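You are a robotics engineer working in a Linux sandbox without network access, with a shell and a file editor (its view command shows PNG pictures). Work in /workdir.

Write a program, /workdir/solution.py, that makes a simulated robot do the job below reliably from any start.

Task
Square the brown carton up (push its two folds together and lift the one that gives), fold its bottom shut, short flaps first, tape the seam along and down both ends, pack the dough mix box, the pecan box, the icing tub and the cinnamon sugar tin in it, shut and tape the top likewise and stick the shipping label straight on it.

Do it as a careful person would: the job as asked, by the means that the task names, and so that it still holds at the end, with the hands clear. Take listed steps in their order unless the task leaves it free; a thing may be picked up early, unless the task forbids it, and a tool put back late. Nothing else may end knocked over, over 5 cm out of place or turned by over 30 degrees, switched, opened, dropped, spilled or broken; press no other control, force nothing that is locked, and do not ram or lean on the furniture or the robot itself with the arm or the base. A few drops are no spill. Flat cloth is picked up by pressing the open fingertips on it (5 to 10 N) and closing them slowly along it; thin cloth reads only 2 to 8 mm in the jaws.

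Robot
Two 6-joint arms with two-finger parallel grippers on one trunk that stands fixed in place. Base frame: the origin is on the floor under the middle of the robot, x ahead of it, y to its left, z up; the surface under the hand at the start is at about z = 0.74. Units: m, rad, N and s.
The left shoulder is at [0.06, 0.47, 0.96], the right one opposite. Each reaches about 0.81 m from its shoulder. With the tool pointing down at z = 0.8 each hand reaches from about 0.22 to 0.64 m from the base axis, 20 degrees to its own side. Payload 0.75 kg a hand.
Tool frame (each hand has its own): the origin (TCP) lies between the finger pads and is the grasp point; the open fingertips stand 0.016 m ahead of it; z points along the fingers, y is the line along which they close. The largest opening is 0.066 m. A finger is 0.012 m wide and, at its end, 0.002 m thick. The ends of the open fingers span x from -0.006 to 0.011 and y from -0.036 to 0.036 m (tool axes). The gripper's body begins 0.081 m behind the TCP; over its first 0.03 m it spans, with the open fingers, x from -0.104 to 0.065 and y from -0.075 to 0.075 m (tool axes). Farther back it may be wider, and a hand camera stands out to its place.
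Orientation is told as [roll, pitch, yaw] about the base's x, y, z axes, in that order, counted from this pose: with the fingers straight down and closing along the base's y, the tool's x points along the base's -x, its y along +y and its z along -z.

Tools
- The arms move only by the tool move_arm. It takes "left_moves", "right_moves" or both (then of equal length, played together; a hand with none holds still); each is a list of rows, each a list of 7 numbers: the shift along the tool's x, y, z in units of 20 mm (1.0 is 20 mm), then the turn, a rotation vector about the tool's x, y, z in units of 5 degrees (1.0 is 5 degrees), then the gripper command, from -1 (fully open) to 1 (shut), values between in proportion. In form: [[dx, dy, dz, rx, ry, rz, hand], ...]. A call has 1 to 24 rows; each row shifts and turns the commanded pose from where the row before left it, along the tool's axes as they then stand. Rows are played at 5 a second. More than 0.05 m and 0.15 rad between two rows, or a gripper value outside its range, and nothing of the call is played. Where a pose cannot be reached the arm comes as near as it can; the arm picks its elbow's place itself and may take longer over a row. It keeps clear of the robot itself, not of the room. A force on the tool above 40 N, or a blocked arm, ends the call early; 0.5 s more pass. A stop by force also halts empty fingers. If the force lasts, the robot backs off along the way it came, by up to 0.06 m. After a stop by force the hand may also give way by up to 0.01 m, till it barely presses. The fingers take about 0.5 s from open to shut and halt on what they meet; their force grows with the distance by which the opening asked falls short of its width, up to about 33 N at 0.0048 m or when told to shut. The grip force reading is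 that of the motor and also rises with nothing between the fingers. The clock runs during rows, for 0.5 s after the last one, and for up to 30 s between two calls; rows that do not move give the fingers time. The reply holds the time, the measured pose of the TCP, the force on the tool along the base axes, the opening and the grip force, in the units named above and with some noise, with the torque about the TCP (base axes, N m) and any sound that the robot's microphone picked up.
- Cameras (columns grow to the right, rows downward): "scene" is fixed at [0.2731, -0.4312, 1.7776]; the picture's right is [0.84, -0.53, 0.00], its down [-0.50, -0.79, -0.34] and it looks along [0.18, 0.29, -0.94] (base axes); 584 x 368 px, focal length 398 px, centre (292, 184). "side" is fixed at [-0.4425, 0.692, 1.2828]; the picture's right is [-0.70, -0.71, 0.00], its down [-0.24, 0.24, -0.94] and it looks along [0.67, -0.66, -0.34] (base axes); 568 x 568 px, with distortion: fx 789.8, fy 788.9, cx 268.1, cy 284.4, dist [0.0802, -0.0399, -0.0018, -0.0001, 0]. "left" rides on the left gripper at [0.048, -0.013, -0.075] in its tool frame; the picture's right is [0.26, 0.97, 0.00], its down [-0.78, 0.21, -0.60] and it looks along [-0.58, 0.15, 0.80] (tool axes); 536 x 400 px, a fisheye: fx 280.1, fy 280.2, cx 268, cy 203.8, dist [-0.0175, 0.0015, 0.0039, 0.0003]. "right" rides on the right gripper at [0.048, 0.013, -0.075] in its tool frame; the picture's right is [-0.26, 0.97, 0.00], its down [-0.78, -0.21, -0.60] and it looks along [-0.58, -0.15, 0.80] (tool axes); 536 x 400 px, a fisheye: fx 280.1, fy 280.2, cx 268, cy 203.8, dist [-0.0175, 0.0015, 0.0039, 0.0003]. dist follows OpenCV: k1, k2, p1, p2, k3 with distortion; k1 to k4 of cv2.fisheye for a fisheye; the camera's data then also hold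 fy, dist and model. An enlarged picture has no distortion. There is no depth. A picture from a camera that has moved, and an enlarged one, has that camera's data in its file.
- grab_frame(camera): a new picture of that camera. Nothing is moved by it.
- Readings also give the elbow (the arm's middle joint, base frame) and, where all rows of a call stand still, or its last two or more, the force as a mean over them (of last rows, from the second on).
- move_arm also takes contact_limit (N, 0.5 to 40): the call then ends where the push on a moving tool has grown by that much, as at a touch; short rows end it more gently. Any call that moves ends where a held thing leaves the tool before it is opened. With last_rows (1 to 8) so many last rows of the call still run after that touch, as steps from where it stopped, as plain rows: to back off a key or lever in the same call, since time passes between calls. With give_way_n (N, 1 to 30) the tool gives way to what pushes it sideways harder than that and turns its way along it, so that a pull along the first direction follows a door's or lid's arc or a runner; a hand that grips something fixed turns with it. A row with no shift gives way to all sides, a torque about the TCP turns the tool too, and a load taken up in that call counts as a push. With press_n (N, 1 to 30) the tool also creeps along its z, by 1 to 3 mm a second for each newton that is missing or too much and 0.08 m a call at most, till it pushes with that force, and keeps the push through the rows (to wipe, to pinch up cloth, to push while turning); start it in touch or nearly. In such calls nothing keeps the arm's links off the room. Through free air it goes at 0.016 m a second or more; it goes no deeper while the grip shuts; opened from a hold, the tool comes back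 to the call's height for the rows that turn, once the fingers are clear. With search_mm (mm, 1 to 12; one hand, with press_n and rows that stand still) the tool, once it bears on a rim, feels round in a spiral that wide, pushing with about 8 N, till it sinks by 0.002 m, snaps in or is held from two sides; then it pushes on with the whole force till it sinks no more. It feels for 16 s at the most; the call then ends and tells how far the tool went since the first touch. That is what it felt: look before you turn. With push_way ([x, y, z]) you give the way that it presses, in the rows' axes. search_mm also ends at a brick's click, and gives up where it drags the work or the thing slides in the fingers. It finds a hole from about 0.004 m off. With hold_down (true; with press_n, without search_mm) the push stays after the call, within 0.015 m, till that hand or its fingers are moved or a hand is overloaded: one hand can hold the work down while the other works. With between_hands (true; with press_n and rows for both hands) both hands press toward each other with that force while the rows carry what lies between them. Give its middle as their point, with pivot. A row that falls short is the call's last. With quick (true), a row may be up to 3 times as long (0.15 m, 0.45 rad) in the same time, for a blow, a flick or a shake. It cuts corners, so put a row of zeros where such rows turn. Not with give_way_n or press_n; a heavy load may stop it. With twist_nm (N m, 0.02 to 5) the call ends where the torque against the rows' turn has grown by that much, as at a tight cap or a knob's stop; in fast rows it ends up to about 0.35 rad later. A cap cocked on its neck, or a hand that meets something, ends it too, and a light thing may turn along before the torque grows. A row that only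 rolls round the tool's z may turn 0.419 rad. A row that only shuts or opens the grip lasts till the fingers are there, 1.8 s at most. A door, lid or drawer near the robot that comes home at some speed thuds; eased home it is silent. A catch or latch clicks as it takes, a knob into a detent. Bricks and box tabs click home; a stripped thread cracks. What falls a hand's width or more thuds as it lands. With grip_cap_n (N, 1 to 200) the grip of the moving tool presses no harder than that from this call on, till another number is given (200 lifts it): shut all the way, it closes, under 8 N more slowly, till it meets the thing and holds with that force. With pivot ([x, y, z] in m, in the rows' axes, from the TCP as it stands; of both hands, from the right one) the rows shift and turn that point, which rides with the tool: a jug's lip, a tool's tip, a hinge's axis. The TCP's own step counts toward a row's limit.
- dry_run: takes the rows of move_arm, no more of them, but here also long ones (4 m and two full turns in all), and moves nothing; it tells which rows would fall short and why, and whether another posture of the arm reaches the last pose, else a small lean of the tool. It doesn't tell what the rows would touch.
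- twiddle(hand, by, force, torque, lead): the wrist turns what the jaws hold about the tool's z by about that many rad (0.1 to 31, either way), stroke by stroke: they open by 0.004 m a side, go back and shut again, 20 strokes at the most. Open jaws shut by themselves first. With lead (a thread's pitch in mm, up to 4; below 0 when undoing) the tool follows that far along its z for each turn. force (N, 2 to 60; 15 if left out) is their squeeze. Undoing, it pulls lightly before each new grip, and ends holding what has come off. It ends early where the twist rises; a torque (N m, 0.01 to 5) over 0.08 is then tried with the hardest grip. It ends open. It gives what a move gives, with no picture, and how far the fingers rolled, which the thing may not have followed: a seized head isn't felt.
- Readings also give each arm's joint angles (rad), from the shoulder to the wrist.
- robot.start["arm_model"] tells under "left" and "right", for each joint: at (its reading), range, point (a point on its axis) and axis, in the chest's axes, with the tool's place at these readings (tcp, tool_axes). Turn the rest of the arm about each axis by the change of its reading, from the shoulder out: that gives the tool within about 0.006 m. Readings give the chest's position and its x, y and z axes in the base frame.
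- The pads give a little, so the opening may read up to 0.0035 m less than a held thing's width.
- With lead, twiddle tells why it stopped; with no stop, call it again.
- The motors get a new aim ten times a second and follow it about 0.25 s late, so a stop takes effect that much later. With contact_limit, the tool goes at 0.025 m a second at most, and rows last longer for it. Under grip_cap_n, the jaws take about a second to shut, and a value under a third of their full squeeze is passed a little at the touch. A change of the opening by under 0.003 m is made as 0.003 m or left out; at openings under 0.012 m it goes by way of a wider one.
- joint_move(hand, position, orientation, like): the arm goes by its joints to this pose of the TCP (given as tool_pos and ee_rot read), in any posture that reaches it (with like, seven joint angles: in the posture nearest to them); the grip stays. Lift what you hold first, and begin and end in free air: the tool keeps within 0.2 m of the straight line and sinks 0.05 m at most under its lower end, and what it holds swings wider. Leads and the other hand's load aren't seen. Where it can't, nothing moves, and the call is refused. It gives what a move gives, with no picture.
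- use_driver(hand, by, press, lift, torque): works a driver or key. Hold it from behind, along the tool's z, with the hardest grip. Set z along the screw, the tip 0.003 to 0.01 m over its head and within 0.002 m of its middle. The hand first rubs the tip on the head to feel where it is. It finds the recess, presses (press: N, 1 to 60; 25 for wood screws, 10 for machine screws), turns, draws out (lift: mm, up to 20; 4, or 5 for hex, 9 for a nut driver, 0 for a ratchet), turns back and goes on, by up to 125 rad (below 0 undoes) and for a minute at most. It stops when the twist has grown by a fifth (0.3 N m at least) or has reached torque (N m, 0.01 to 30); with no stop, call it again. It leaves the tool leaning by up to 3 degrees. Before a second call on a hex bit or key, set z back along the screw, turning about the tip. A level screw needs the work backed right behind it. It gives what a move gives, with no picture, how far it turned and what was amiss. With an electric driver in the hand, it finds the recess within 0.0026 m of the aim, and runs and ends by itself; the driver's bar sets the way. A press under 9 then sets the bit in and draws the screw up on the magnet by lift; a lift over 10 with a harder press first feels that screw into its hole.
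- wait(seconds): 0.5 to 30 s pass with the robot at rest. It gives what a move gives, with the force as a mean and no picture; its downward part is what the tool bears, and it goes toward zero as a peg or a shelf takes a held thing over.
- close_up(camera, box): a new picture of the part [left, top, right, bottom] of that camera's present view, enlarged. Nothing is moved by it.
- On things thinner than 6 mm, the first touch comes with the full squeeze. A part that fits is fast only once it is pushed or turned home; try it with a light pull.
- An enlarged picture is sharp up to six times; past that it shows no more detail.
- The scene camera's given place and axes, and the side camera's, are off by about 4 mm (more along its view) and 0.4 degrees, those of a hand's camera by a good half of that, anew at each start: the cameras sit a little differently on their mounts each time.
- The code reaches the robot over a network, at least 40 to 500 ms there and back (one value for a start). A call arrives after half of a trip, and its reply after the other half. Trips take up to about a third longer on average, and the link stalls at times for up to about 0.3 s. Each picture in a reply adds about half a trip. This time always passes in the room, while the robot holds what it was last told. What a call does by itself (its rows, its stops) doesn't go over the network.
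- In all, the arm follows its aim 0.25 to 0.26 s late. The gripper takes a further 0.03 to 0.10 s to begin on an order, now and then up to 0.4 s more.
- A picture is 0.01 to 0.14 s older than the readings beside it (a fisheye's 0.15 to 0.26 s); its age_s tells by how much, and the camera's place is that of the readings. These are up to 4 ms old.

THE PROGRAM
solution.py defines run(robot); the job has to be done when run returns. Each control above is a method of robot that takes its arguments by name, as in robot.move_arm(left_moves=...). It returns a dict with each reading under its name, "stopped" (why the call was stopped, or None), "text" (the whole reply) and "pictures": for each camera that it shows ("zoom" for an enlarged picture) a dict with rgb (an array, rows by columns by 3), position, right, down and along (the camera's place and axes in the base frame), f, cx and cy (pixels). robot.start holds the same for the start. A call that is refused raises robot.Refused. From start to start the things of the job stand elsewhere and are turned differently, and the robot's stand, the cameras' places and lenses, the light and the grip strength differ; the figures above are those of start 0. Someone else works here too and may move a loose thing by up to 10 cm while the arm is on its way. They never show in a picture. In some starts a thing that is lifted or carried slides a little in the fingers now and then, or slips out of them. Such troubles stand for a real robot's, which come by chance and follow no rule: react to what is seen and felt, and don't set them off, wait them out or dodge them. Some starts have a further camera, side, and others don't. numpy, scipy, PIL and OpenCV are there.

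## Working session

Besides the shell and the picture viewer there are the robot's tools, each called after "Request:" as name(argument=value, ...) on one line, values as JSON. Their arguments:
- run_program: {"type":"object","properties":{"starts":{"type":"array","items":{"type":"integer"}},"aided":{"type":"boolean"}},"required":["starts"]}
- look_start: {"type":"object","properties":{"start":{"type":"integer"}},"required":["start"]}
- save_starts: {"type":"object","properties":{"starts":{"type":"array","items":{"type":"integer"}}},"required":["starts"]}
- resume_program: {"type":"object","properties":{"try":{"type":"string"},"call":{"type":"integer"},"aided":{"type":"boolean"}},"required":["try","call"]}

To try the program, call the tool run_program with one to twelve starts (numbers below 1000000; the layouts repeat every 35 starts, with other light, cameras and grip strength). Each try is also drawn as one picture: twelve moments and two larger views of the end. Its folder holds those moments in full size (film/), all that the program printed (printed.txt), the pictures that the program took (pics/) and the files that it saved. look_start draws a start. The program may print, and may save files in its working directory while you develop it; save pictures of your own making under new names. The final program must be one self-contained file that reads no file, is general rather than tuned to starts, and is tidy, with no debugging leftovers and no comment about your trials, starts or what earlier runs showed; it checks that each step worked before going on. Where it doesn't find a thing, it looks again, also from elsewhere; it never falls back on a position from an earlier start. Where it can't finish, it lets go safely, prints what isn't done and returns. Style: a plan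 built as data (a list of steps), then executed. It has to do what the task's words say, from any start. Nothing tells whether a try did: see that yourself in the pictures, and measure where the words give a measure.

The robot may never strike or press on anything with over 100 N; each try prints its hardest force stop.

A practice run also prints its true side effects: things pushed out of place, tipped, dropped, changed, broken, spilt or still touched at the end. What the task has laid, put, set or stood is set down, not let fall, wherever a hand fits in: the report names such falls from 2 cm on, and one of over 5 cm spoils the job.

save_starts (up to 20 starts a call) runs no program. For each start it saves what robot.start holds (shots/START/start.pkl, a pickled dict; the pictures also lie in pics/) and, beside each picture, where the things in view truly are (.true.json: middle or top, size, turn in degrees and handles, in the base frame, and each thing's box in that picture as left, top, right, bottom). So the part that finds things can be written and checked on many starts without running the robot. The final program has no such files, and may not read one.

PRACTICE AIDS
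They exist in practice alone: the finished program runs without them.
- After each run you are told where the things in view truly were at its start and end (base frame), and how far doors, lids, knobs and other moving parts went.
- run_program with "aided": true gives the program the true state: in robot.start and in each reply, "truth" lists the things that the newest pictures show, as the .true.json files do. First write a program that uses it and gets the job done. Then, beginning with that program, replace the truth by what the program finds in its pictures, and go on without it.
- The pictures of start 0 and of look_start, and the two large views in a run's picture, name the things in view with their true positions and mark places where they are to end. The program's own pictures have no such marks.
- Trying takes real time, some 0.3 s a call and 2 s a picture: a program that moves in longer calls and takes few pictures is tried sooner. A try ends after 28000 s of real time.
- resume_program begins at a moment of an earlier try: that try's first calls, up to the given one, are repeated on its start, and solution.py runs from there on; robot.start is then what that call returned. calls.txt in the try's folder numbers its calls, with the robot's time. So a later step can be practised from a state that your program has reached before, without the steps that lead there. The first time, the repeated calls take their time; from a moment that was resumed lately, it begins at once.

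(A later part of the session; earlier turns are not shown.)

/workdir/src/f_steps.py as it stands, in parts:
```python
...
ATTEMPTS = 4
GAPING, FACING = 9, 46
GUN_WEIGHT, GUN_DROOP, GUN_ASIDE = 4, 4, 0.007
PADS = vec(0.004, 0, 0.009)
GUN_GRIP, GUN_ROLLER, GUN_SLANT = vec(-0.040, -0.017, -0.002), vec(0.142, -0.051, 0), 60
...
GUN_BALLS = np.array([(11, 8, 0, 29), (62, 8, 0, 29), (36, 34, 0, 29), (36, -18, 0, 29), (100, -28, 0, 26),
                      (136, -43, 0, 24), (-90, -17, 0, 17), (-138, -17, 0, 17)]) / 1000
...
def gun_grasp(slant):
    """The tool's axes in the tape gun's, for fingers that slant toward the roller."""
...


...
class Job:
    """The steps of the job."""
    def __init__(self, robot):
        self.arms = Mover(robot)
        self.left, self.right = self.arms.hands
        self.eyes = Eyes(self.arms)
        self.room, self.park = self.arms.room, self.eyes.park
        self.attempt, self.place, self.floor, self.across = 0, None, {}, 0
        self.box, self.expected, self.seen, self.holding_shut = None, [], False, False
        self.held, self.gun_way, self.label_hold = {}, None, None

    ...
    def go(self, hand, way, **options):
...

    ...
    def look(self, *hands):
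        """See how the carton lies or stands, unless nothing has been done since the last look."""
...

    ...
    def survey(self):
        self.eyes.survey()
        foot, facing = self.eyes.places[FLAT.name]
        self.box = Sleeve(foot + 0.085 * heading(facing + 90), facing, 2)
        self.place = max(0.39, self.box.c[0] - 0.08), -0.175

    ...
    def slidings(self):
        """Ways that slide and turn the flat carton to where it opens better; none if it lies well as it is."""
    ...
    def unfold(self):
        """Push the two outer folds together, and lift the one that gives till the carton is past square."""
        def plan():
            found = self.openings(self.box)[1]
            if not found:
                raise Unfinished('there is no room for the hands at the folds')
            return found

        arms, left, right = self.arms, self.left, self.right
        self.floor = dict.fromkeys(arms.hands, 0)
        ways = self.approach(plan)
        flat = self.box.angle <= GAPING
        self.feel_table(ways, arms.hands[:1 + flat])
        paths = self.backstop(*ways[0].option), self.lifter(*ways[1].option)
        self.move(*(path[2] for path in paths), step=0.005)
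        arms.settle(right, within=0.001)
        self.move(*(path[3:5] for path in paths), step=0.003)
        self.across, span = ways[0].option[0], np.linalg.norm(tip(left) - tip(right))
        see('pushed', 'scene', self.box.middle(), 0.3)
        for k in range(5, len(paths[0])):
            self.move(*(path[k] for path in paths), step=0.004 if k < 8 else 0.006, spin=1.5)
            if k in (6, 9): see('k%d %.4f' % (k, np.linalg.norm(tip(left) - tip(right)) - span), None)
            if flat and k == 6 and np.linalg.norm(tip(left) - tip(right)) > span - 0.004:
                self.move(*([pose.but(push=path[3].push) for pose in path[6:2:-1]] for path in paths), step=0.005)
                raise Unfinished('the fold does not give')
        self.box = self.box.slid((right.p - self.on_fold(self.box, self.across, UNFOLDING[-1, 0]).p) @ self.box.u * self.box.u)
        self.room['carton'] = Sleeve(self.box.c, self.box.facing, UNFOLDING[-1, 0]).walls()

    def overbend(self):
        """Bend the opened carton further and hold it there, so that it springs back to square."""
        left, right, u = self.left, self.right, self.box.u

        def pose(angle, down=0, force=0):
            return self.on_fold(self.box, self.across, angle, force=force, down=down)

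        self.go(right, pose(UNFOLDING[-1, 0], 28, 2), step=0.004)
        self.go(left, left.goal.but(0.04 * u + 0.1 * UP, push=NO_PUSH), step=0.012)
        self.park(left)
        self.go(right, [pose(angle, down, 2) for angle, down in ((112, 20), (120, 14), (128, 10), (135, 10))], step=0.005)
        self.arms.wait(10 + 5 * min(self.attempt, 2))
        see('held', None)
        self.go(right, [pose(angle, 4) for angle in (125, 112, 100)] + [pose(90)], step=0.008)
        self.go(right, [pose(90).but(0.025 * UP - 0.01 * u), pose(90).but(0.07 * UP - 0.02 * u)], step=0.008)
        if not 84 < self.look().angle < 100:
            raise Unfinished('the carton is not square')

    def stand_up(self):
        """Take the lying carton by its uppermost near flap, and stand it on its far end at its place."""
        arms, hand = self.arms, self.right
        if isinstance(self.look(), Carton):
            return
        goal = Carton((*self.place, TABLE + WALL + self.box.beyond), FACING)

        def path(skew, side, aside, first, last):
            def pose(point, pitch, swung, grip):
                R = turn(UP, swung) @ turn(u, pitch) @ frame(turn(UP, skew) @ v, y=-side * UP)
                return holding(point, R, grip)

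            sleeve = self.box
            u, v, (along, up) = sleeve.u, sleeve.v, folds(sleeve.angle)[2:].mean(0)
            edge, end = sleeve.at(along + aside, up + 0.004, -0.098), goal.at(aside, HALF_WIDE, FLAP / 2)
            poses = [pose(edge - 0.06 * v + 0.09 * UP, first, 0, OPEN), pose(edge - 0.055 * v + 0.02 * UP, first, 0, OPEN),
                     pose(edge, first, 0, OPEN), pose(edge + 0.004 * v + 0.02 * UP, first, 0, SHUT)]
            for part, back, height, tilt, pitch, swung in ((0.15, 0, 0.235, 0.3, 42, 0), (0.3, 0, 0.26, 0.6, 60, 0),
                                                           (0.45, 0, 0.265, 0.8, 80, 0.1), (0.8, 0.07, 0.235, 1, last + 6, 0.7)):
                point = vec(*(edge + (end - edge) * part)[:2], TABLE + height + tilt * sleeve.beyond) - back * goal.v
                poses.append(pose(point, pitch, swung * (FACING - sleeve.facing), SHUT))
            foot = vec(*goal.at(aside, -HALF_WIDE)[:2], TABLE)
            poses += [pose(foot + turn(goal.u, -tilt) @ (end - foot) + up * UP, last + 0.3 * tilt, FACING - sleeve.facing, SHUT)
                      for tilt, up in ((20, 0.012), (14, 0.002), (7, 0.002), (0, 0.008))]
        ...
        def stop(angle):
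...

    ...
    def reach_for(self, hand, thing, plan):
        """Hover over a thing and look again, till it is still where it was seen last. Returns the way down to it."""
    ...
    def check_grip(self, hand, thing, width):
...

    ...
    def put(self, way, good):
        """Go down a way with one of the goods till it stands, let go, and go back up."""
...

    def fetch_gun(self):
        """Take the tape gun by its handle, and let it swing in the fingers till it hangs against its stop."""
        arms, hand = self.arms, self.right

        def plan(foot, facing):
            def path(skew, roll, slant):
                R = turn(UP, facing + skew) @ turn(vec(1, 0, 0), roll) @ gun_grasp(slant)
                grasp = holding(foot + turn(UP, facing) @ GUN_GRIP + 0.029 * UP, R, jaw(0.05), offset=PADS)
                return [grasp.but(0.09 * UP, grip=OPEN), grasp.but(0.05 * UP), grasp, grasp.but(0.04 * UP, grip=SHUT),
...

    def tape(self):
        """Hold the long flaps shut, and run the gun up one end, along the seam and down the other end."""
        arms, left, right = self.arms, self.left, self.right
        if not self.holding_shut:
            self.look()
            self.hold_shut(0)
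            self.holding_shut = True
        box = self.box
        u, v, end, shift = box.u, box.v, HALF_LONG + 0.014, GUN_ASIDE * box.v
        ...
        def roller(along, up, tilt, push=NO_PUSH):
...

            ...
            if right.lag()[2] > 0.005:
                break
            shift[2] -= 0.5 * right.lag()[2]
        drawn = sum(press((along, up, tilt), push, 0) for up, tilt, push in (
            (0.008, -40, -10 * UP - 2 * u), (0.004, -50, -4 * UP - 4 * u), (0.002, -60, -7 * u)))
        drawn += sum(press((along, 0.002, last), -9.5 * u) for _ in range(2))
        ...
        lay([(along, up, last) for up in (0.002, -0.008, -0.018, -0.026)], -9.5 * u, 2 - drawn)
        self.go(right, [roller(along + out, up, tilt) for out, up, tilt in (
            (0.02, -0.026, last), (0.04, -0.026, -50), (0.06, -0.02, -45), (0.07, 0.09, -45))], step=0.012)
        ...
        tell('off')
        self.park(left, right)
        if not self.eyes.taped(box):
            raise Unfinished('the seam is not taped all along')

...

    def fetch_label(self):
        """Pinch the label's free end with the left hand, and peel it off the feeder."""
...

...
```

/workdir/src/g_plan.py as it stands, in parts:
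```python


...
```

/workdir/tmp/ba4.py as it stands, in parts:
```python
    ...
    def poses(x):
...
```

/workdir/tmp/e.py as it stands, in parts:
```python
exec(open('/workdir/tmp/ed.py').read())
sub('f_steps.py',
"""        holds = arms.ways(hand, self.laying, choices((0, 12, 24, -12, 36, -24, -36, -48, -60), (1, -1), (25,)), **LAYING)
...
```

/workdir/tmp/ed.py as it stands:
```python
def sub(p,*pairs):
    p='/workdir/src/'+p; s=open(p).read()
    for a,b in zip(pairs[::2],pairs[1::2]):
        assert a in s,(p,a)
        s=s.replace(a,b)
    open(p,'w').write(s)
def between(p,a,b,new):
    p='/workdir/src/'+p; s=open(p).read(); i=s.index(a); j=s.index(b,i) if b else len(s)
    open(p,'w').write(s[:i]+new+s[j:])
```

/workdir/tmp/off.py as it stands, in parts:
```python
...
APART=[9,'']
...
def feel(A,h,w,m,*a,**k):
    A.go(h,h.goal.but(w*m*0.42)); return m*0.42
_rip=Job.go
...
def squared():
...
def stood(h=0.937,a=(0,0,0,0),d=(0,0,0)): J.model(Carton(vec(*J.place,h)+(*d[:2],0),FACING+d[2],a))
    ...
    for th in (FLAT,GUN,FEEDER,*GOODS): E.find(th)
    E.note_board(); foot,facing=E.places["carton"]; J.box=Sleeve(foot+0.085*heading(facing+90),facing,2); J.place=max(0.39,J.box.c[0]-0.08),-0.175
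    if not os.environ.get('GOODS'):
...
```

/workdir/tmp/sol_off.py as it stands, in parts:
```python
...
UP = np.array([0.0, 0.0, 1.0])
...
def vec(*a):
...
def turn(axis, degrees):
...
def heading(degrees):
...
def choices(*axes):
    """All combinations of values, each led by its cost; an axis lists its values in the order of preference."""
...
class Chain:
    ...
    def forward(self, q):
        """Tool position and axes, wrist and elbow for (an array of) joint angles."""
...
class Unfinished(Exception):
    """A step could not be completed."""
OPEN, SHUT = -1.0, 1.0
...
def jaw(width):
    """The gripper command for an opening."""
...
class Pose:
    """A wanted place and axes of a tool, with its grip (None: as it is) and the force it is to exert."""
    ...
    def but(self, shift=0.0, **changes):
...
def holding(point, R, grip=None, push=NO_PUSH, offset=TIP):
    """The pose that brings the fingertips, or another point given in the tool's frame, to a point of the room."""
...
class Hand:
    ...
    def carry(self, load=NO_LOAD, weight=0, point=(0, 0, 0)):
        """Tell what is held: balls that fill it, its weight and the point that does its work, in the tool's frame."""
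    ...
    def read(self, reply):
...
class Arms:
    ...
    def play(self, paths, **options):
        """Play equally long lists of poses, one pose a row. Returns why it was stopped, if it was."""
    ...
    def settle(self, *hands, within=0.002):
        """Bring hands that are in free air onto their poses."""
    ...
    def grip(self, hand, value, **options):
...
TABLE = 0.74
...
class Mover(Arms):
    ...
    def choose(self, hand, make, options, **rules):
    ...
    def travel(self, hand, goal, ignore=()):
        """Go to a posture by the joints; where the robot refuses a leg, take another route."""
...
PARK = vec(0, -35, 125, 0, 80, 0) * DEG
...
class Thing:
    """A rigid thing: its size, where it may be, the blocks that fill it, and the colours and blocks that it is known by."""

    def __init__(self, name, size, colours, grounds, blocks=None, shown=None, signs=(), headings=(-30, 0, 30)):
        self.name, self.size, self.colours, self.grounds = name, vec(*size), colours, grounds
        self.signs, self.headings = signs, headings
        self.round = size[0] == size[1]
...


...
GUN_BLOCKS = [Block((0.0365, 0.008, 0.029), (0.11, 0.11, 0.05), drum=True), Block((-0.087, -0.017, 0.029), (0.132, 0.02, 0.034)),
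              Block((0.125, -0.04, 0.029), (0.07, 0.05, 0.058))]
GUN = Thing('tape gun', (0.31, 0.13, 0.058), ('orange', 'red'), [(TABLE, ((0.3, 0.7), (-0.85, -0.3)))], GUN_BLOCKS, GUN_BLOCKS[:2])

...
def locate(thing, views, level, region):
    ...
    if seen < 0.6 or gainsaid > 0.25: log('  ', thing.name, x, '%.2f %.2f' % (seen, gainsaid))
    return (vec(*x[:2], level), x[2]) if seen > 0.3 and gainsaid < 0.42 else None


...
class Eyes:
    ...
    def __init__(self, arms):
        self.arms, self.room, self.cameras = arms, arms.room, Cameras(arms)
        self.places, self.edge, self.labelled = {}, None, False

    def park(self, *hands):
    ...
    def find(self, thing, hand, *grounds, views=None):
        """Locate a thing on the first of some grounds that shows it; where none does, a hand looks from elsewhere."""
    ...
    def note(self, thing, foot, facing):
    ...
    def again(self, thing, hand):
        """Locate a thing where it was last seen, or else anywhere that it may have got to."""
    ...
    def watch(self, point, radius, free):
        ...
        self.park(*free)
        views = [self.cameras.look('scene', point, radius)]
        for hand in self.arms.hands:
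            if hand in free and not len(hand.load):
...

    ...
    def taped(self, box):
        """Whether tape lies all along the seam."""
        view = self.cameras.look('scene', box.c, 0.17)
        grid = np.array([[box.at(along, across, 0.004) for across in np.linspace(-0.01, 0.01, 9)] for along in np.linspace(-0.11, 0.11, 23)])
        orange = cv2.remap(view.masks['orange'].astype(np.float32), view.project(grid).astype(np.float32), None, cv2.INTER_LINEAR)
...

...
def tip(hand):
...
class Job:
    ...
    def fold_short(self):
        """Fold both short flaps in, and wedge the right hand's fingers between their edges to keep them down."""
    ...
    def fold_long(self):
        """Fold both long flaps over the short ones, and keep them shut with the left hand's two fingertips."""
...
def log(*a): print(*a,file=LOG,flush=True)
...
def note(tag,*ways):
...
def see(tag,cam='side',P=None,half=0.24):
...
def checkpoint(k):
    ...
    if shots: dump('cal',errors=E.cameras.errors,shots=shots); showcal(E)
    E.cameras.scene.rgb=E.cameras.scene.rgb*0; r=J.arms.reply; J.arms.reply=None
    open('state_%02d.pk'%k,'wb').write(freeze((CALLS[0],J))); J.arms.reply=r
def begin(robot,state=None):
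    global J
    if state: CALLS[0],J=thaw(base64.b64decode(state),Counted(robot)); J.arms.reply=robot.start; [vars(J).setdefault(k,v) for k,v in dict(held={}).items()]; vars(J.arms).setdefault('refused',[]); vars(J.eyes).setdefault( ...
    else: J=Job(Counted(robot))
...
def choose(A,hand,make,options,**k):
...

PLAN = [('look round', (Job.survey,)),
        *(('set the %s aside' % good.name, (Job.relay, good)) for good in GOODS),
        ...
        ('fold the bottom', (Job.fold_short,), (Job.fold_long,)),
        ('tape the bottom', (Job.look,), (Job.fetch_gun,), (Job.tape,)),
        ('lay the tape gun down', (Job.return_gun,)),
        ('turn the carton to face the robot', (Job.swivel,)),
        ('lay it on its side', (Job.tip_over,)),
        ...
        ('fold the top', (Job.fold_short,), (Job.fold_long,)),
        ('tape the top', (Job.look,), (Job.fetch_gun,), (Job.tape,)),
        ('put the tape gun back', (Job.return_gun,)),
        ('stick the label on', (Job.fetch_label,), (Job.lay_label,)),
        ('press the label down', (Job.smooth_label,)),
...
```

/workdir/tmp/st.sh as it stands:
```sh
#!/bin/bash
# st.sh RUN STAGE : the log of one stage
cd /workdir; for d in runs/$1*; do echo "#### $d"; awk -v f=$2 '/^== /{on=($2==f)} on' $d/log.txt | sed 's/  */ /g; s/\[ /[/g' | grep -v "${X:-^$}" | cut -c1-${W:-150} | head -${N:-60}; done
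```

```bash
cd /workdir && python3 - <<'P'
exec(open('/workdir/tmp/ed.py').read())
between('f_steps.py','    def fetch_gun(self):','    def tape(self):','''    def way_to_gun(self, foot, facing):
        """The right hand's way down to the handle of the tape gun that lies at a place, and up with it."""
        def path(skew, roll, slant):
            R = turn(UP, facing + skew) @ turn(vec(1, 0, 0), roll) @ gun_grasp(slant)
            grasp = holding(foot + turn(UP, facing) @ GUN_GRIP + 0.029 * UP, R, jaw(0.05), offset=PADS)
            return [grasp.but(0.09 * UP, grip=OPEN), grasp.but(0.05 * UP), grasp, grasp.but(0.04 * UP, grip=SHUT),
                    grasp.but(0.16 * UP, grip=SHUT)]

        return self.arms.choose(self.right, path, choices((0, -7, 7, -14, 14), (0, -6, 6), (15, 5)), touch=('table', GUN.name), gap=0.01)

    def take_gun(self):
        """Lift the tape gun by its handle."""
        hand, grasp = self.right, gun_grasp(GUN_SLANT)
        way = self.reach_for(hand, GUN, self.way_to_gun)
        note('gun', way)
        self.gun_place = self.gun_place or self.eyes.places[GUN.name]
        self.go(hand, way.poses[1:3], step=0.01)
        self.arms.settle(hand)
        self.arms.play({hand: [hand.goal.but(grip=SHUT)] * 6}, grip_cap_n=200)
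        self.check_grip(hand, GUN, 0.023)
        self.go(hand, way.poses[3:], step=0.012)
        del self.room[GUN.name]
        self.held[hand] = GUN, grasp
        hand.carry(np.column_stack([(GUN_BALLS[:, :3] - GUN_GRIP) @ grasp + PADS, GUN_BALLS[:, 3]]), GUN_WEIGHT,
                   (GUN_ROLLER - GUN_GRIP) @ grasp + PADS)

    def fetch_gun(self):
        """Take the tape gun, and let it swing in the fingers till it hangs against its stop."""
        arms, hand = self.arms, self.right
        if self.taped or hand.weight:
            return
        self.take_gun()
        self.go(hand, hand.goal.but(0.14 * UP, R=hand.goal.R @ turn(vec(0, 1, 0), 35)))
        arms.play({hand: [hand.goal] * 10}, grip_cap_n=14)
        arms.grip(hand, SHUT, grip_cap_n=200)
        self.check_grip(hand, GUN, 0.023)
        see('gun', P=hand.p)

''')
sub('f_steps.py','''        arms, left, right = self.arms, self.left, self.right
        if not self.holding_shut:
''','''        arms, left, right = self.arms, self.left, self.right
        if self.taped:
            return
        if not self.holding_shut:
''','''        self.go(right, [roller(along + out, up, tilt) for out''','''        self.taped = True
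        self.go(right, [roller(along + out, up, tilt) for out''',
'self.held, self.gun_way, self.label_hold = {}, None, None','self.held, self.gun_place, self.taped, self.label_hold = {}, None, False, None')
between('f_steps.py','''        self.park(left, right)
        if not self.eyes.taped(box):''','    def fetch_label(self):','''        self.park(left)

    def return_gun(self):
        """Lay the tape gun back where it was taken from."""
        def back():
            foot, facing = self.eyes.again(GUN, hand)
            return np.linalg.norm(foot - self.gun_place[0]) < 0.035 and heading(facing) @ heading(self.gun_place[1]) > 0.92

        arms, hand = self.arms, self.right
        if not self.gun_place:
            return
        if not hand.weight and not back():
            self.take_gun()
        if hand.weight:
            way = self.way_to_gun(*self.gun_place)
            arms.travel(hand, way.q[4])
            self.go(hand, way.poses[3], step=0.01)
            arms.go(hand, way.poses[2].but(0.003 * UP, grip=SHUT), step=0.005)
            hand.carry()
            arms.grip(hand, jaw(0.05))
            self.go(hand, way.poses[1::-1], step=0.01)
            if not back():
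                raise Unfinished('the tape gun does not lie in its place')
        log('   gun back', self.eyes.places[GUN.name][0] - self.gun_place[0], self.eyes.places[GUN.name][1] - self.gun_place[1])
        self.gun_place = None

    def check_tape(self):
        self.taped = False
        if not self.eyes.taped(self.look()):
            raise Unfinished('the seam is not taped all along')

''')
sub('g_plan.py',"""        ('tape the bottom', (Job.look,), (Job.fetch_gun,), (Job.tape,)),
        ('lay the tape gun down', (Job.return_gun,)),
""","""        ('tape the bottom', *TAPING),
""","""        ('tape the top', (Job.look,), (Job.fetch_gun,), (Job.tape,)),
        ('put the tape gun back', (Job.return_gun,)),
""","""        ('tape the top', *TAPING),
""","PLAN = [","TAPING = (Job.look,), (Job.fetch_gun,), (Job.tape,), (Job.return_gun,), (Job.check_tape,)\nPLAN = [")
sub('e3_eyes.py','''        views = [self.cameras.look('scene', point, radius)]
''','''        self.overhead = self.cameras.look('scene', point, radius)
        views = [self.overhead]
''','''        """Whether tape lies all along the seam."""
        view = self.cameras.look('scene', box.c, 0.17)
''','''        """Whether the last look at the carton showed tape all along its seam."""
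        view = self.overhead
''','self.places, self.edge, self.labelled = {}, None, False','self.places, self.edge, self.overhead, self.labelled = {}, None, None, False',
'signs=(), headings=(-30, 0, 30)):','signs=(), headings=(-30, 0, 30), least=0.3):',
'self.signs, self.headings = signs, headings','self.signs, self.headings, self.least = signs, headings, least',
'if seen > 0.3 and gainsaid','if seen > thing.least and gainsaid',
"""GUN = Thing('tape gun', (0.31, 0.13, 0.058), ('orange', 'red'), [(TABLE, ((0.3, 0.7), (-0.85, -0.3)))], GUN_BLOCKS, GUN_BLOCKS[:2])""",
"""GUN = Thing('tape gun', (0.31, 0.13, 0.058), ('orange', 'red'), [(TABLE, ((0.3, 0.7), (-0.85, -0.3))), (TABLE, ((0.2, 0.7), (-0.45, 0.15)))],
            GUN_BLOCKS, GUN_BLOCKS[:2], headings=range(-180, 180, 30), least=0.47)""")
sub('dev.py',"E.cameras.scene.rgb=E.cameras.scene.rgb*0;","E.overhead=None; E.cameras.scene.rgb=E.cameras.scene.rgb*0;","dict(held={})","dict(held={},taped=False,gun_place=None)")
P
tmp/b.sh 0 21 && cp solution.py tmp/sol_off.py
cat > tmp/sw2.txt <<'E'
J.attempt=0
for dx in (-0.01,0.01,0.035):
  for dpsi in (-4,0,4,8):
    row=''
    for dy in (-0.03,-0.015,0,0.015,0.03):
        J.holding_shut=False; J.taped=False
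        for h in J.arms.hands: h.carry(); put(h,Pose(*h.chain.forward(PARK)[:2],OPEN),PARK)
        E.find(GUN); J.place=(0.39,-0.175); stood(H,(90,90,90,90),(dx,dy,dpsi)); J.seen=True; n=len(OUT)
        try:
            J.fetch_gun(); J.tape(); t=[o for o in OUT[n:] if o.startswith('tape')][0]; bad=[o for o in OUT[n:] if o[0]=='!']
            row+=' %5s%s'%(t.split(')')[-1],'!' if bad else ' ')
        except Unfinished as e: row+='   UNF '
        del OUT[n:]
    print(dx,dpsi,row)
E
S='[13]' SOL=sol_off.py python3 tmp/off.py "H=0.937
$(cat tmp/sw2.txt)"
```

```text
-0.01 -4    1.9!   1.5!   UNF    UNF    UNF 
-0.01 0    2.0!   2.0!   1.9!   1.1!   UNF 
-0.01 4    2.0    2.0!   2.0!   1.9!   1.6!
-0.01 8    2.0    2.0    2.0    2.0!   2.0!
0.01 -4    1.9!   1.5!   UNF    UNF    UNF 
0.01 0    2.0!   2.0!   1.9!   1.1!   UNF 
0.01 4    2.0    2.0!   2.0!   2.0!   1.7!
0.01 8    2.0    2.0    2.0    2.0!   2.0!
0.035 -4    1.9!   1.5!   UNF    UNF    UNF 
0.035 0    2.0!   2.0!   1.9!   1.1!   UNF 
0.035 4    2.0    2.0!   2.0!   2.0!   1.8!
0.035 8    2.0    2.0    2.0    2.0!   2.0!Traceback (most recent call last):
  File "/workdir/tmp/off.py", line 58, in <module>
    print(s,' '.join(OUT)[:int(os.environ.get('W',300))],'|%.0f %s %.0fs'%(APART[0]*1000,APART[1],time.time()-t))
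                                                                                                  ~~~~~~~~~~~^~
TypeError: unsupported operand type(s) for -: 'float' and 'str'
```

```bash
cd /workdir && cat > tmp/sw2.txt <<'E'
J.attempt=0; import re
for dx in DX:
  for dpsi in (-4,0,4,8):
    row=''
    for dy in (-0.045,-0.03,-0.015,0,0.015):
        J.holding_shut=False; J.taped=False
        for h in J.arms.hands: h.carry(); put(h,Pose(*h.chain.forward(PARK)[:2],OPEN),PARK)
        E.find(GUN); J.place=(0.39,-0.175); stood(H,(0,0,0,0),(dx,dy,dpsi)); J.seen=True; n=len(OUT); APART[:]=9,''
        for f in (lambda:(J.fold_short(),J.fold_long()),lambda:(J.fetch_gun(),J.tape())):
          try:
            f(); ms=[float(x) for o in OUT[n:] if o[0]!='!' and not o.startswith('gun') for x in re.findall(r'\)(-?\d\.\d)',o)]; bad=[o for o in OUT[n:] if o[0]=='!']
            row+=' %4.1f%s'%(min(ms),bad[0][1] if bad else ' ')
          except Unfinished as e: row+='  UNF '
          del OUT[n:]
        row+='|'
    print('%6.3f %2d'%(dx,dpsi),row)
E
for H in 0.937 0.853; do echo H $H; S='[13]' SOL=sol_off.py python3 tmp/off.py "H=$H; DX=(0,0.035)
$(cat tmp/sw2.txt)" | head -8; done
```

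```text
H 0.937
 0.000 -4   1.9   2.0r|  1.9   1.9r|  1.9   1.5r|  1.8   UNF |  1.6   UNF |
 0.000  0   1.9   2.0r|  1.9   2.0r|  1.9   2.0r|  1.9   1.9r|  1.9   1.1r|
 0.000  4   1.8   2.0 |  1.9   2.0 |  1.9   2.0r|  1.9   2.0r|  1.9   1.9r|
 0.000  8   1.8   1.9 |  1.8   2.0 |  1.9   2.0 |  1.9   2.0 |  1.9   2.0r|
 0.035 -4   1.8   1.8r|  1.9   1.9r|  1.9   1.4r|  1.8   UNF |  1.7   UNF |
 0.035  0   1.8   1.9r|  1.9   2.0r|  1.9   2.0r|  1.9   1.9r|  1.9   1.1r|
 0.035  4   1.8   2.0 |  1.9   2.0 |  1.9   2.0r|  1.9   2.0r|  1.9   2.0r|
 0.035  8   1.7   1.9 |  1.8   2.0 |  1.9   2.0 |  1.9   2.0 |  1.9   2.0r|
H 0.853
 0.000 -4   1.7   UNF |  1.7   1.0 |  1.7   UNF |  1.7   UNF |  1.7   UNF |
 0.000  0   1.4   UNF |  1.4   UNF |  1.7   1.1 |  1.7   UNF |  1.7   UNF |
 0.000  4   0.5   UNF |  1.0   UNF |  1.4   UNF |  1.6   1.2 |  1.7   UNF |
 0.000  8   UNF   UNF |  0.2   UNF |  0.8   UNF |  1.2   1.2 |  1.2   1.2 |
 0.035 -4   1.4   1.6 |  1.5   1.5 |  1.6   1.6r|  1.7   1.5r|  1.6   1.5r|
 0.035  0   1.5   UNF |  1.7   1.1 |  1.7   1.4 |  1.7   1.2 |  1.7   0.9r|
 0.035  4   1.3   UNF |  1.6   UNF |  1.7   UNF |  1.7   1.1 |  1.7   1.0 |
 0.035  8   1.1   UNF |  1.4   UNF |  1.6   UNF |  1.7   UNF |  1.8   UNF |
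```

```bash
cd /workdir && S='[13]' SOL=sol_off.py python3 tmp/off.py "H=0.853; DX=(-0.012,0,0.02,0.04); [J.room.pop(g.name) for g in GOODS]
$(sed 's/(-0.045,-0.03,-0.015,0,0.015)/(-0.03,-0.015,0,0.015,0.03)/' tmp/sw2.txt)" | head -16; S='[13]' V=1 SOL=sol_off.py python3 tmp/off.py "J.place=(0.39,-0.175); stood(0.937,(90,90,90,90),(0,-0.015,4)); J.seen=True; J.fetch_gun(); J.tape()" | tail -1
```

```text
-0.012 -4   1.7   2.0 |  1.7   2.0r|  1.7   1.9r|  1.7   1.9r|  1.7   1.6r|
-0.012  0   1.7   2.0 |  1.8   2.0 |  1.8   2.0r|  1.8   1.9r|  1.8   1.9r|
-0.012  4   1.7   1.9 |  1.8   2.0 |  1.9   2.0 |  1.8   1.9 |  1.8   1.9r|
-0.012  8   1.5   1.9 |  1.7   1.9 |  1.8   1.9 |  1.9   2.0 |  1.9   1.9 |
 0.000 -4   1.7   2.0 |  1.7   2.0r|  1.7   1.9r|  1.7   1.9r|  1.7   1.6r|
 0.000  0   1.7   2.0 |  1.7   2.0 |  1.7   2.0r|  1.7   1.9r|  1.8   1.9r|
 0.000  4   1.7   1.9 |  1.8   2.0 |  1.8   2.0 |  1.8   2.0 |  1.8   1.9r|
 0.000  8   1.5   1.9 |  1.7   1.9 |  1.8   1.9 |  1.9   2.0 |  1.9   1.9 |
 0.020 -4   1.7   2.0 |  1.7   2.0r|  1.7   1.9r|  1.7   1.9r|  1.5   1.6r|
 0.020  0   1.7   2.0 |  1.7   2.0 |  1.7   2.0 |  1.7   2.0r|  1.7   1.9r|
 0.020  4   1.6   1.9 |  1.7   1.9 |  1.8   2.0 |  1.8   2.0 |  1.8   1.9r|
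 0.020  8   1.4   1.9 |  1.6   1.9 |  1.8   1.9 |  1.9   2.0 |  1.9   1.9 |
 0.040 -4   1.5   1.9 |  1.6   1.9r|  1.7   1.9r|  1.5   1.9r|  1.4   1.6r|
 0.040  0   1.7   2.0 |  1.7   2.0 |  1.7   2.0 |  1.7   2.0r|  1.7   1.9r|
 0.040  4   1.5   1.9 |  1.7   1.9 |  1.7   2.0 |  1.7   2.0 |  1.7   2.0 |
 0.040  8   1.3   1.9 |  1.6   1.9 |  1.7   1.9 |  1.8   2.0 |  1.8   2.0 |
13 gun (0,0,15)2.0 tape (48,45)2.0,(-4,-15,-70)2.0 !r room0.02 q[101  42  19 -62 114  10] !r room-0.08 q[102  45  11 -64 116   6] |26 tape:1889 press:1839 go:1208 0s
```

```bash
cd /workdir && python3 - <<'P'
exec(open('/workdir/tmp/ed.py').read())
sub('f_steps.py','GAPING, FACING = 9, 46','GAPING, FACING = 9, 48',"self.box.c[0] - 0.08), -0.175","self.box.c[0] - 0.08), -0.184")
P
sed -i 's/J.box.c\[0\]-0.08),-0.175/J.box.c[0]-0.08),-0.184/' tmp/off.py
sed -i 's/(J.fetch_gun(),J.tape(),J.return_gun())/(J.fetch_gun(),J.tape(),J.return_gun(),J.check_tape())/; s/d=(rng.uniform(-0.01,0.035),rng.uniform(-0.015,0.02),rng.uniform(-4,8))/d=(rng.uniform(-0.01,0.03),rng.uniform(-0.015,0.015),rng.uniform(-4,6))/; s/    J.holding_shut=False/    J.holding_shut=J.taped=False; J.gun_place=None/; s/if o\[0\]==.!.\]; r=/if o[0]=="!" and tag!="tape"]; r=/' tmp/sweep.txt
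cat > tmp/pre.txt <<'E'
J.floor={J.left:0,J.right:0}; J.seen=True
ws=J.slidings()
if ws: J.box=ws[0].option[1][-1]
try:
    squared(); J.seen=True; J.stand_up(); OUT[:]=[o[-4:] if o[0]!='!' else o for o in OUT]
except Unfinished as e: OUT.append('SQ UNF '+str(e))
E
tmp/b.sh 0 21 && cp solution.py tmp/sol_off.py
(S='range(0,35,2)' SOL=sol_off.py python3 tmp/off.py "$(cat tmp/pre.txt tmp/sweep.txt)" > tmp/sweep0.out 2>&1 &  S='range(1,35,2)' SOL=sol_off.py python3 tmp/off.py "$(cat tmp/pre.txt tmp/sweep.txt)" > tmp/sweep1.out 2>&1; wait); cat tmp/sweep[01].out | sed 's/[BT]([-0-9,]*) \([BT|]\)/\1/g; s/[BT]([-0-9,]*) \([BT|]\)/\1/g; s/|.*//' | sort -n | cut -c1-200
```

```text
0 approach (0,S0,0,0,(0,0.06),45,0)1.5,(0,S0,0,0,(0,0.06),20)2.0 SQ UNF the table is not felt beside the carton T(10,8,-5) 
1 approach (0,S0,0,0,(0,0.08),24,0)1.2,(0,S0,0,0,(0,0.08),20)2.0 SQ UNF the table is not felt beside the carton T(-11,6,0) 
2 approach (-0.025,S0,0,0,(0,0.034),45,0)1.7,(-0.025,S0,0,0,(0,0.034),20)2.0 SQ UNF the table is not felt beside the carton T(4,1,-3) 
3 approach (-0.025,S0,0,0,(0,0.047),24,0)1.5,(-0.025,S0,0,0,(0,0.047),5)1.9 SQ UNF the table is not felt beside the carton T(-9,-3,0) 
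4 approach (-0.025,S0,0,0,(0,0.068),24,0)1.2,(-0.025,S0,0,0,(0,0.068),20)2.0 SQ UNF the table is not felt beside the carton T(1,10,-0) 
5 approach (0,S0,0,0,(0,0),45,0)1.4,(0,S0,0,0,(0,0),20)2.0 SQ UNF the table is not felt beside the carton T(12,4,-3) 
6 approach (0,S0,0,0,(0,0.045),24,0)1.3,(0,S0,0,0,(0,0.045),20)2.0 SQ UNF the table is not felt beside the carton T(-9,-11,4) 
7 approach (0,S0,0,0,(0,0.04),45,0)1.7,(0,S0,0,0,(0,0.04),20)2.0 SQ UNF the table is not felt beside the carton T(-1,-5,-2) 
8 approach (0,S0,0,0,(0,0),45,0)1.7,(0,S0,0,0,(0,0),12)1.9 SQ UNF the table is not felt beside the carton T(-1,-6,-2) 
9 approach (-0.025,S0,0,0,(0,0),45,0)1.7,(-0.025,S0,0,0,(0,0),20)2.0 SQ UNF the table is not felt beside the carton B(25,-6,2) tape UNF the right hand has no free way T(7,5,4) tape UNF the right hand 
10 approach (0,S0,0,0,(0,0.065),34,0)1.7,(0,S0,0,0,(0,0.065),20)2.0 SQ UNF the table is not felt beside the carton T(11,8,-2) 
11 approach (0,S0,0,0,(0.03,0),24,0)0.8,(0,S0,0,0,(0.03,0),20)2.0 SQ UNF the table is not felt beside the carton T(3,-3,0) 
12 approach (0,S0,0,0,(0,0.04),34,0)1.6,(0,S0,0,0,(0,0.04),20)2.0 SQ UNF the table is not felt beside the carton B(0,13,-2) tape UNF the right hand has no free way T(-8,-4,-3) tape UNF the right hand 
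13 approach (-0.025,S0,0,0,(0,0),24,0)1.9,(-0.025,S0,0,0,(0,0),12)1.9 SQ UNF the table is not felt beside the carton T(12,-5,3) 
14 approach (-0.025,S0,0,0,(0,0),45,30)1.3,(-0.025,S0,0,0,(0,0),5)1.9 SQ UNF the table is not felt beside the carton B(23,-4,3) tape UNF the right hand has no free way T(9,3,0) tape UNF the right hand
15 approach (-0.025,S0,0,0,(0,0.06),45,0)1.1,(-0.025,S0,0,0,(0,0.06),20)2.0 SQ UNF the table is not felt beside the carton T(11,7,3) 
16 approach (0,S0,0,0,(0,0.006),24,0)2.0,(0,S0,0,0,(0,0.006),20)2.0 SQ UNF the table is not felt beside the carton T(7,-8,2) 
17 approach (-0.025,S0,0,0,(0,0.02),24,0)1.4,(-0.025,S0,0,0,(0,0.02),20)2.0 SQ UNF the table is not felt beside the carton T(-12,-6,1) 
18 approach (0,S0,0,0,(0,0),55,0)1.6,(0,S0,0,0,(0,0),20)2.0 SQ UNF the table is not felt beside the carton T(-9,-4,2) 
19 approach (0,S0,0,0,(0,0),45,0)1.6,(0,S0,0,0,(0,0),12)1.9 SQ UNF the table is not felt beside the carton T(10,10,-1) 
20 approach (-0.025,S0,0,0,(0,0.056),34,0)1.7,(-0.025,S0,0,0,(0,0.056),5)1.9 SQ UNF the table is not felt beside the carton T(-1,3,-2) 
21 approach (0,S0,0,0,(0,0.02),45,0)1.6,(0,S0,0,0,(0,0.02),12)1.9 SQ UNF the table is not felt beside the carton T(4,-7,2) 
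22 approach (0,S0,0,0,(0,0),55,30)1.2,(0,S0,0,0,(0,0),20)2.0 SQ UNF the table is not felt beside the carton T(1,3,-4) 
23 approach (0,S0,0,0,(0,0),24,0)1.9,(0,S0,0,0,(0,0),20)2.0 SQ UNF the table is not felt beside the carton T(-1,-2,-2) 
24 approach (0,S0,0,0,(0,0.071),24,15)1.6,(0,S0,0,0,(0,0.071),20)2.0 SQ UNF the table is not felt beside the carton T(8,5,-1) 
25 approach (0,S0,0,0,(0,0.026),24,0)1.4,(0,S0,0,0,(0,0.026),12)1.9 SQ UNF the table is not felt beside the carton T(-7,6,4) 
26 approach (0,S0,0,0,(0,0.04),24,0)2.0,(0,S0,0,0,(0,0.04),5)1.7 SQ UNF the table is not felt beside the carton T(-8,0,-2) 
27 approach (-0.025,S0,0,0,(0,0.045),24,0)1.4,(-0.025,S0,0,0,(0,0.045),20)2.0 SQ UNF the table is not felt beside the carton T(11,-2,-3) 
28 approach (0,S0,0,0,(0,0),34,0)1.6,(0,S0,0,0,(0,0),5)1.9 SQ UNF the table is not felt beside the carton B(24,12,4) tape UNF the right hand has no free way T(-11,-11,-2) tape UNF the right hand has n
29 approach (-0.025,S0,0,0,(0,0),45,0)1.7,(-0.025,S0,0,0,(0,0),20)2.0 SQ UNF the table is not felt beside the carton B(-8,0,1) tape UNF the right hand has no free way T(-6,-9,-5) tape UNF the right ha
30 approach (-0.025,S0,0,0,(0,0.04),45,0)1.2,(-0.025,S0,0,0,(0,0.04),20)2.0 SQ UNF the table is not felt beside the carton T(2,-6,1) 
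31 approach (0,S0,0,0,(0,0.07),45,0)1.4,(0,S0,0,0,(0,0.07),20)2.0 SQ UNF the table is not felt beside the carton T(-5,2,5) 
32 approach (0,S0,0,0,(0,0),34,0)1.8,(0,S0,0,0,(0,0),20)2.0 SQ UNF the table is not felt beside the carton T(-1,-4,0) 
33 approach (-0.025,S0,0,0,(0,0.03),24,15)1.6,(-0.025,S0,0,0,(0,0.03),20)2.0 SQ UNF the table is not felt beside the carton T(0,-6,-5) 
34 approach (-0.025,S0,0,0,(0,0),55,0)1.0,(-0.025,S0,0,0,(0,0),20)2.0 SQ UNF the table is not felt beside the carton B(-10,11,-2) tape UNF the right hand has no free way T(4,-0,3) tape UNF the right h
```

```bash
cd /workdir && python3 - <<'P'
s=open('tmp/off.py').read()
s=s.replace("    A.go(h,h.goal.but(w*m*0.42)); return m*0.42","    d=min(m*0.42,max(0,tip(h)[2]-TABLE)) if w[2]<0 else m*0.42\n    A.go(h,h.goal.but(w*d)); return d")
open('tmp/off.py','w').write(s)
P
S='[9,12,14]' V=1 SOL=sol_off.py python3 tmp/off.py "stood(0.937,(90,90,90,90),(0,0,0)); J.seen=True; J.fetch_gun(); J.tape(); print('taped'); J.return_gun()" | cut -c1-200
```

```text
taped
    (14, 6, 5) fl1 room 0.04@4 q5 57@2 jump 0.31 gap -15@2 ['leaflet'] q[ -12   28   75 -172  -80  -58]
    (14, 6, 5) fl0 room 0.51@2 q5 57@2 jump 0.31 gap -15@2 ['leaflet'] q[-12  41  85   9  57 118]
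    (7, 6, 5) fl1 room 0.05@4 q5 56@2 jump 0.31 gap -22@2 ['leaflet'] q[ -12   27   76 -172  -79  -52]
    (7, 6, 5) fl0 room 0.52@2 q5 56@2 jump 0.31 gap -22@2 ['leaflet'] q[-12  40  86   9  56 125]
9 gun (0,0,15)2.0 tape (48,45)2.0,(-4,-15,-70)2.0 !r room-0.03 q[100  48  11 -62 115   9] !r room-0.12 q[100  47  11 -63 115   9] !r room-0.22 q[100  47  11 -63 116   8] !r room-0.32 q[100  46  11 -63
taped
    (14, 6, 5) fl1 room 0.04@4 q5 50@2 jump 0.33 gap -5@2 ['leaflet'] q[ -29   16   93 -173  -74  -67]
    (14, 6, 5) fl0 room 0.66@2 q5 50@2 jump 0.33 gap -5@2 ['leaflet'] q[-29  32 102   9  50 108]
    (7, 6, 5) fl1 room 0.05@4 q5 48@2 jump 0.34 gap -11@2 ['leaflet'] q[ -29   16   94 -172  -73  -61]
    (7, 6, 5) fl0 room 0.67@2 q5 48@2 jump 0.34 gap -11@2 ['leaflet'] q[-29  32 103  10  48 115]
12 gun (0,0,15)2.0 tape (48,45)2.0,(-4,-15,-70)2.0 !r room-0.03 q[100  48  11 -62 115   9] !r room-0.12 q[100  47  11 -63 115   9] !r room-0.22 q[100  47  11 -63 116   8] !r room-0.32 q[100  46  11 -6
taped
    (14, 6, 5) fl1 room 0.05@4 q5 47@2 jump 0.34 gap -28@2 ['leaflet'] q[ -26   15   95 -172  -72  -53]
    (14, 6, 5) fl0 room 0.68@2 q5 47@2 jump 0.34 gap -28@2 ['leaflet'] q[-26  31 104  11  47 122]
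    (-14, -6, 5) fl1 room -0.00@4 q5 35@2 jump 0.36 gap -29@2 ['leaflet'] q[-20  10 102 175 -62 -15]
    (-14, -6, 5) fl0 room 0.10@2 q5 35@2 jump 0.36 gap -29@2 ['leaflet'] q[-20  27 112  -8  35 169]
14 gun (0,0,15)2.0 tape (48,45)2.0,(-4,-15,-70)2.0 !r room-0.03 q[100  48  11 -62 115   9] !r room-0.12 q[100  47  11 -63 115   9] !r room-0.22 q[100  47  11 -63 116   8] !r room-0.32 q[100  46  11 -6
```

```bash
cd /workdir && python3 - <<'P'
exec(open('/workdir/tmp/ed.py').read())
between('f_steps.py','    def way_to_gun(self','        self.go(hand, way.poses[1:3], step=0.01)\n        self.arms.settle(hand)','''    def take_gun(self):
        """Lift the tape gun by its handle, and keep in mind where it belongs."""
        def plan(foot, facing):
            def path(skew, roll, slant):
                R = turn(UP, facing + skew) @ turn(vec(1, 0, 0), roll) @ gun_grasp(slant)
                down = holding(foot + turn(UP, facing) @ GUN_GRIP + 0.029 * UP, R, jaw(0.05), offset=PADS)
                return [down.but(0.09 * UP, grip=OPEN), down.but(0.05 * UP), down, down.but(0.04 * UP, grip=SHUT),
                        down.but(0.16 * UP, grip=SHUT)]

            return self.arms.choose(hand, path, choices((0, -7, 7, -14, 14), (0, -6, 6), (15, 5)), touch=('table', GUN.name), gap=0.01)

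        hand, grasp = self.right, gun_grasp(GUN_SLANT)
        way = self.reach_for(hand, GUN, plan)
        note('gun', way)
        self.gun_place = self.gun_place or (*self.eyes.places[GUN.name], way)
''')
sub('f_steps.py','way = self.way_to_gun(*self.gun_place)','way = self.gun_place[2]')
P
tmp/b.sh 0 21 && cp solution.py tmp/sol_off.py
(S='range(0,35,2)' SOL=sol_off.py python3 tmp/off.py "$(cat tmp/pre.txt tmp/sweep.txt)" > tmp/sweep0.out 2>&1 &  S='range(1,35,2)' SOL=sol_off.py python3 tmp/off.py "$(cat tmp/pre.txt tmp/sweep.txt)" > tmp/sweep1.out 2>&1; wait); cat tmp/sweep[01].out | sed 's/[BT]([-0-9,]*) \([BT|]\)/\1/g; s/[BT]([-0-9,]*) \([BT|]\)/\1/g; s/|.*//' | sort -n | cut -c1-160 | tr '\n' ';'
```

```text
0 )1.7 T(10,8,-5) ;1 )1.8 T(-11,6,0) ;2 )1.7 T(4,1,-3) ;3 )1.9 T(-9,-3,0) ;4 )1.9 T(1,10,-0) ;5 )1.6 T(12,4,-3) ;6 )1.8 T(-9,-11,4) ;7 )1.6 T(-1,-5,-2) ;8 )1.7 T(-1,-6,-2) ;9 )1.8 T(-2,-0,-4) ;10 )1.7 T(11,8,-2) ;11 )1.8 T(3,-3,0) ;12 )1.7 T(9,-12,0) ;13 )1.8 T(12,-5,3) ;14 )1.7 T(2,6,-4) ;15 )1.8 T(11,7,3) ;16 )1.8 T(7,-8,2) ;17 )1.9 T(-12,-6,1) ;18 )1.8 T(-9,-4,2) ;19 )1.7 T(10,10,-1) ;20 )1.8 T(-1,3,-2) ;21 )1.8 T(4,-7,2) ;22 )1.7 T(1,3,-4) ;23 )1.8 T(-1,-2,-2) ;24 )1.8 T(8,5,-1) ;25 )1.8 T(-7,6,4) ;26 )1.8 T(-8,0,-2) ;27 )1.6 T(11,-2,-3) ;28 )1.8 T(7,-4,3) ;29 )1.7 T(-6,7,1) ;30 )1.6 T(2,-6,1) ;31 )1.7 T(-5,2,5) ;32 )1.8 T(-1,-4,0) ;33 )1.9 T(0,-6,-5) ;34 )1.7 T(11,10,2) ;
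```

```bash
cd /workdir; tmp/b.sh 0 21
```

```text
(no output)
```

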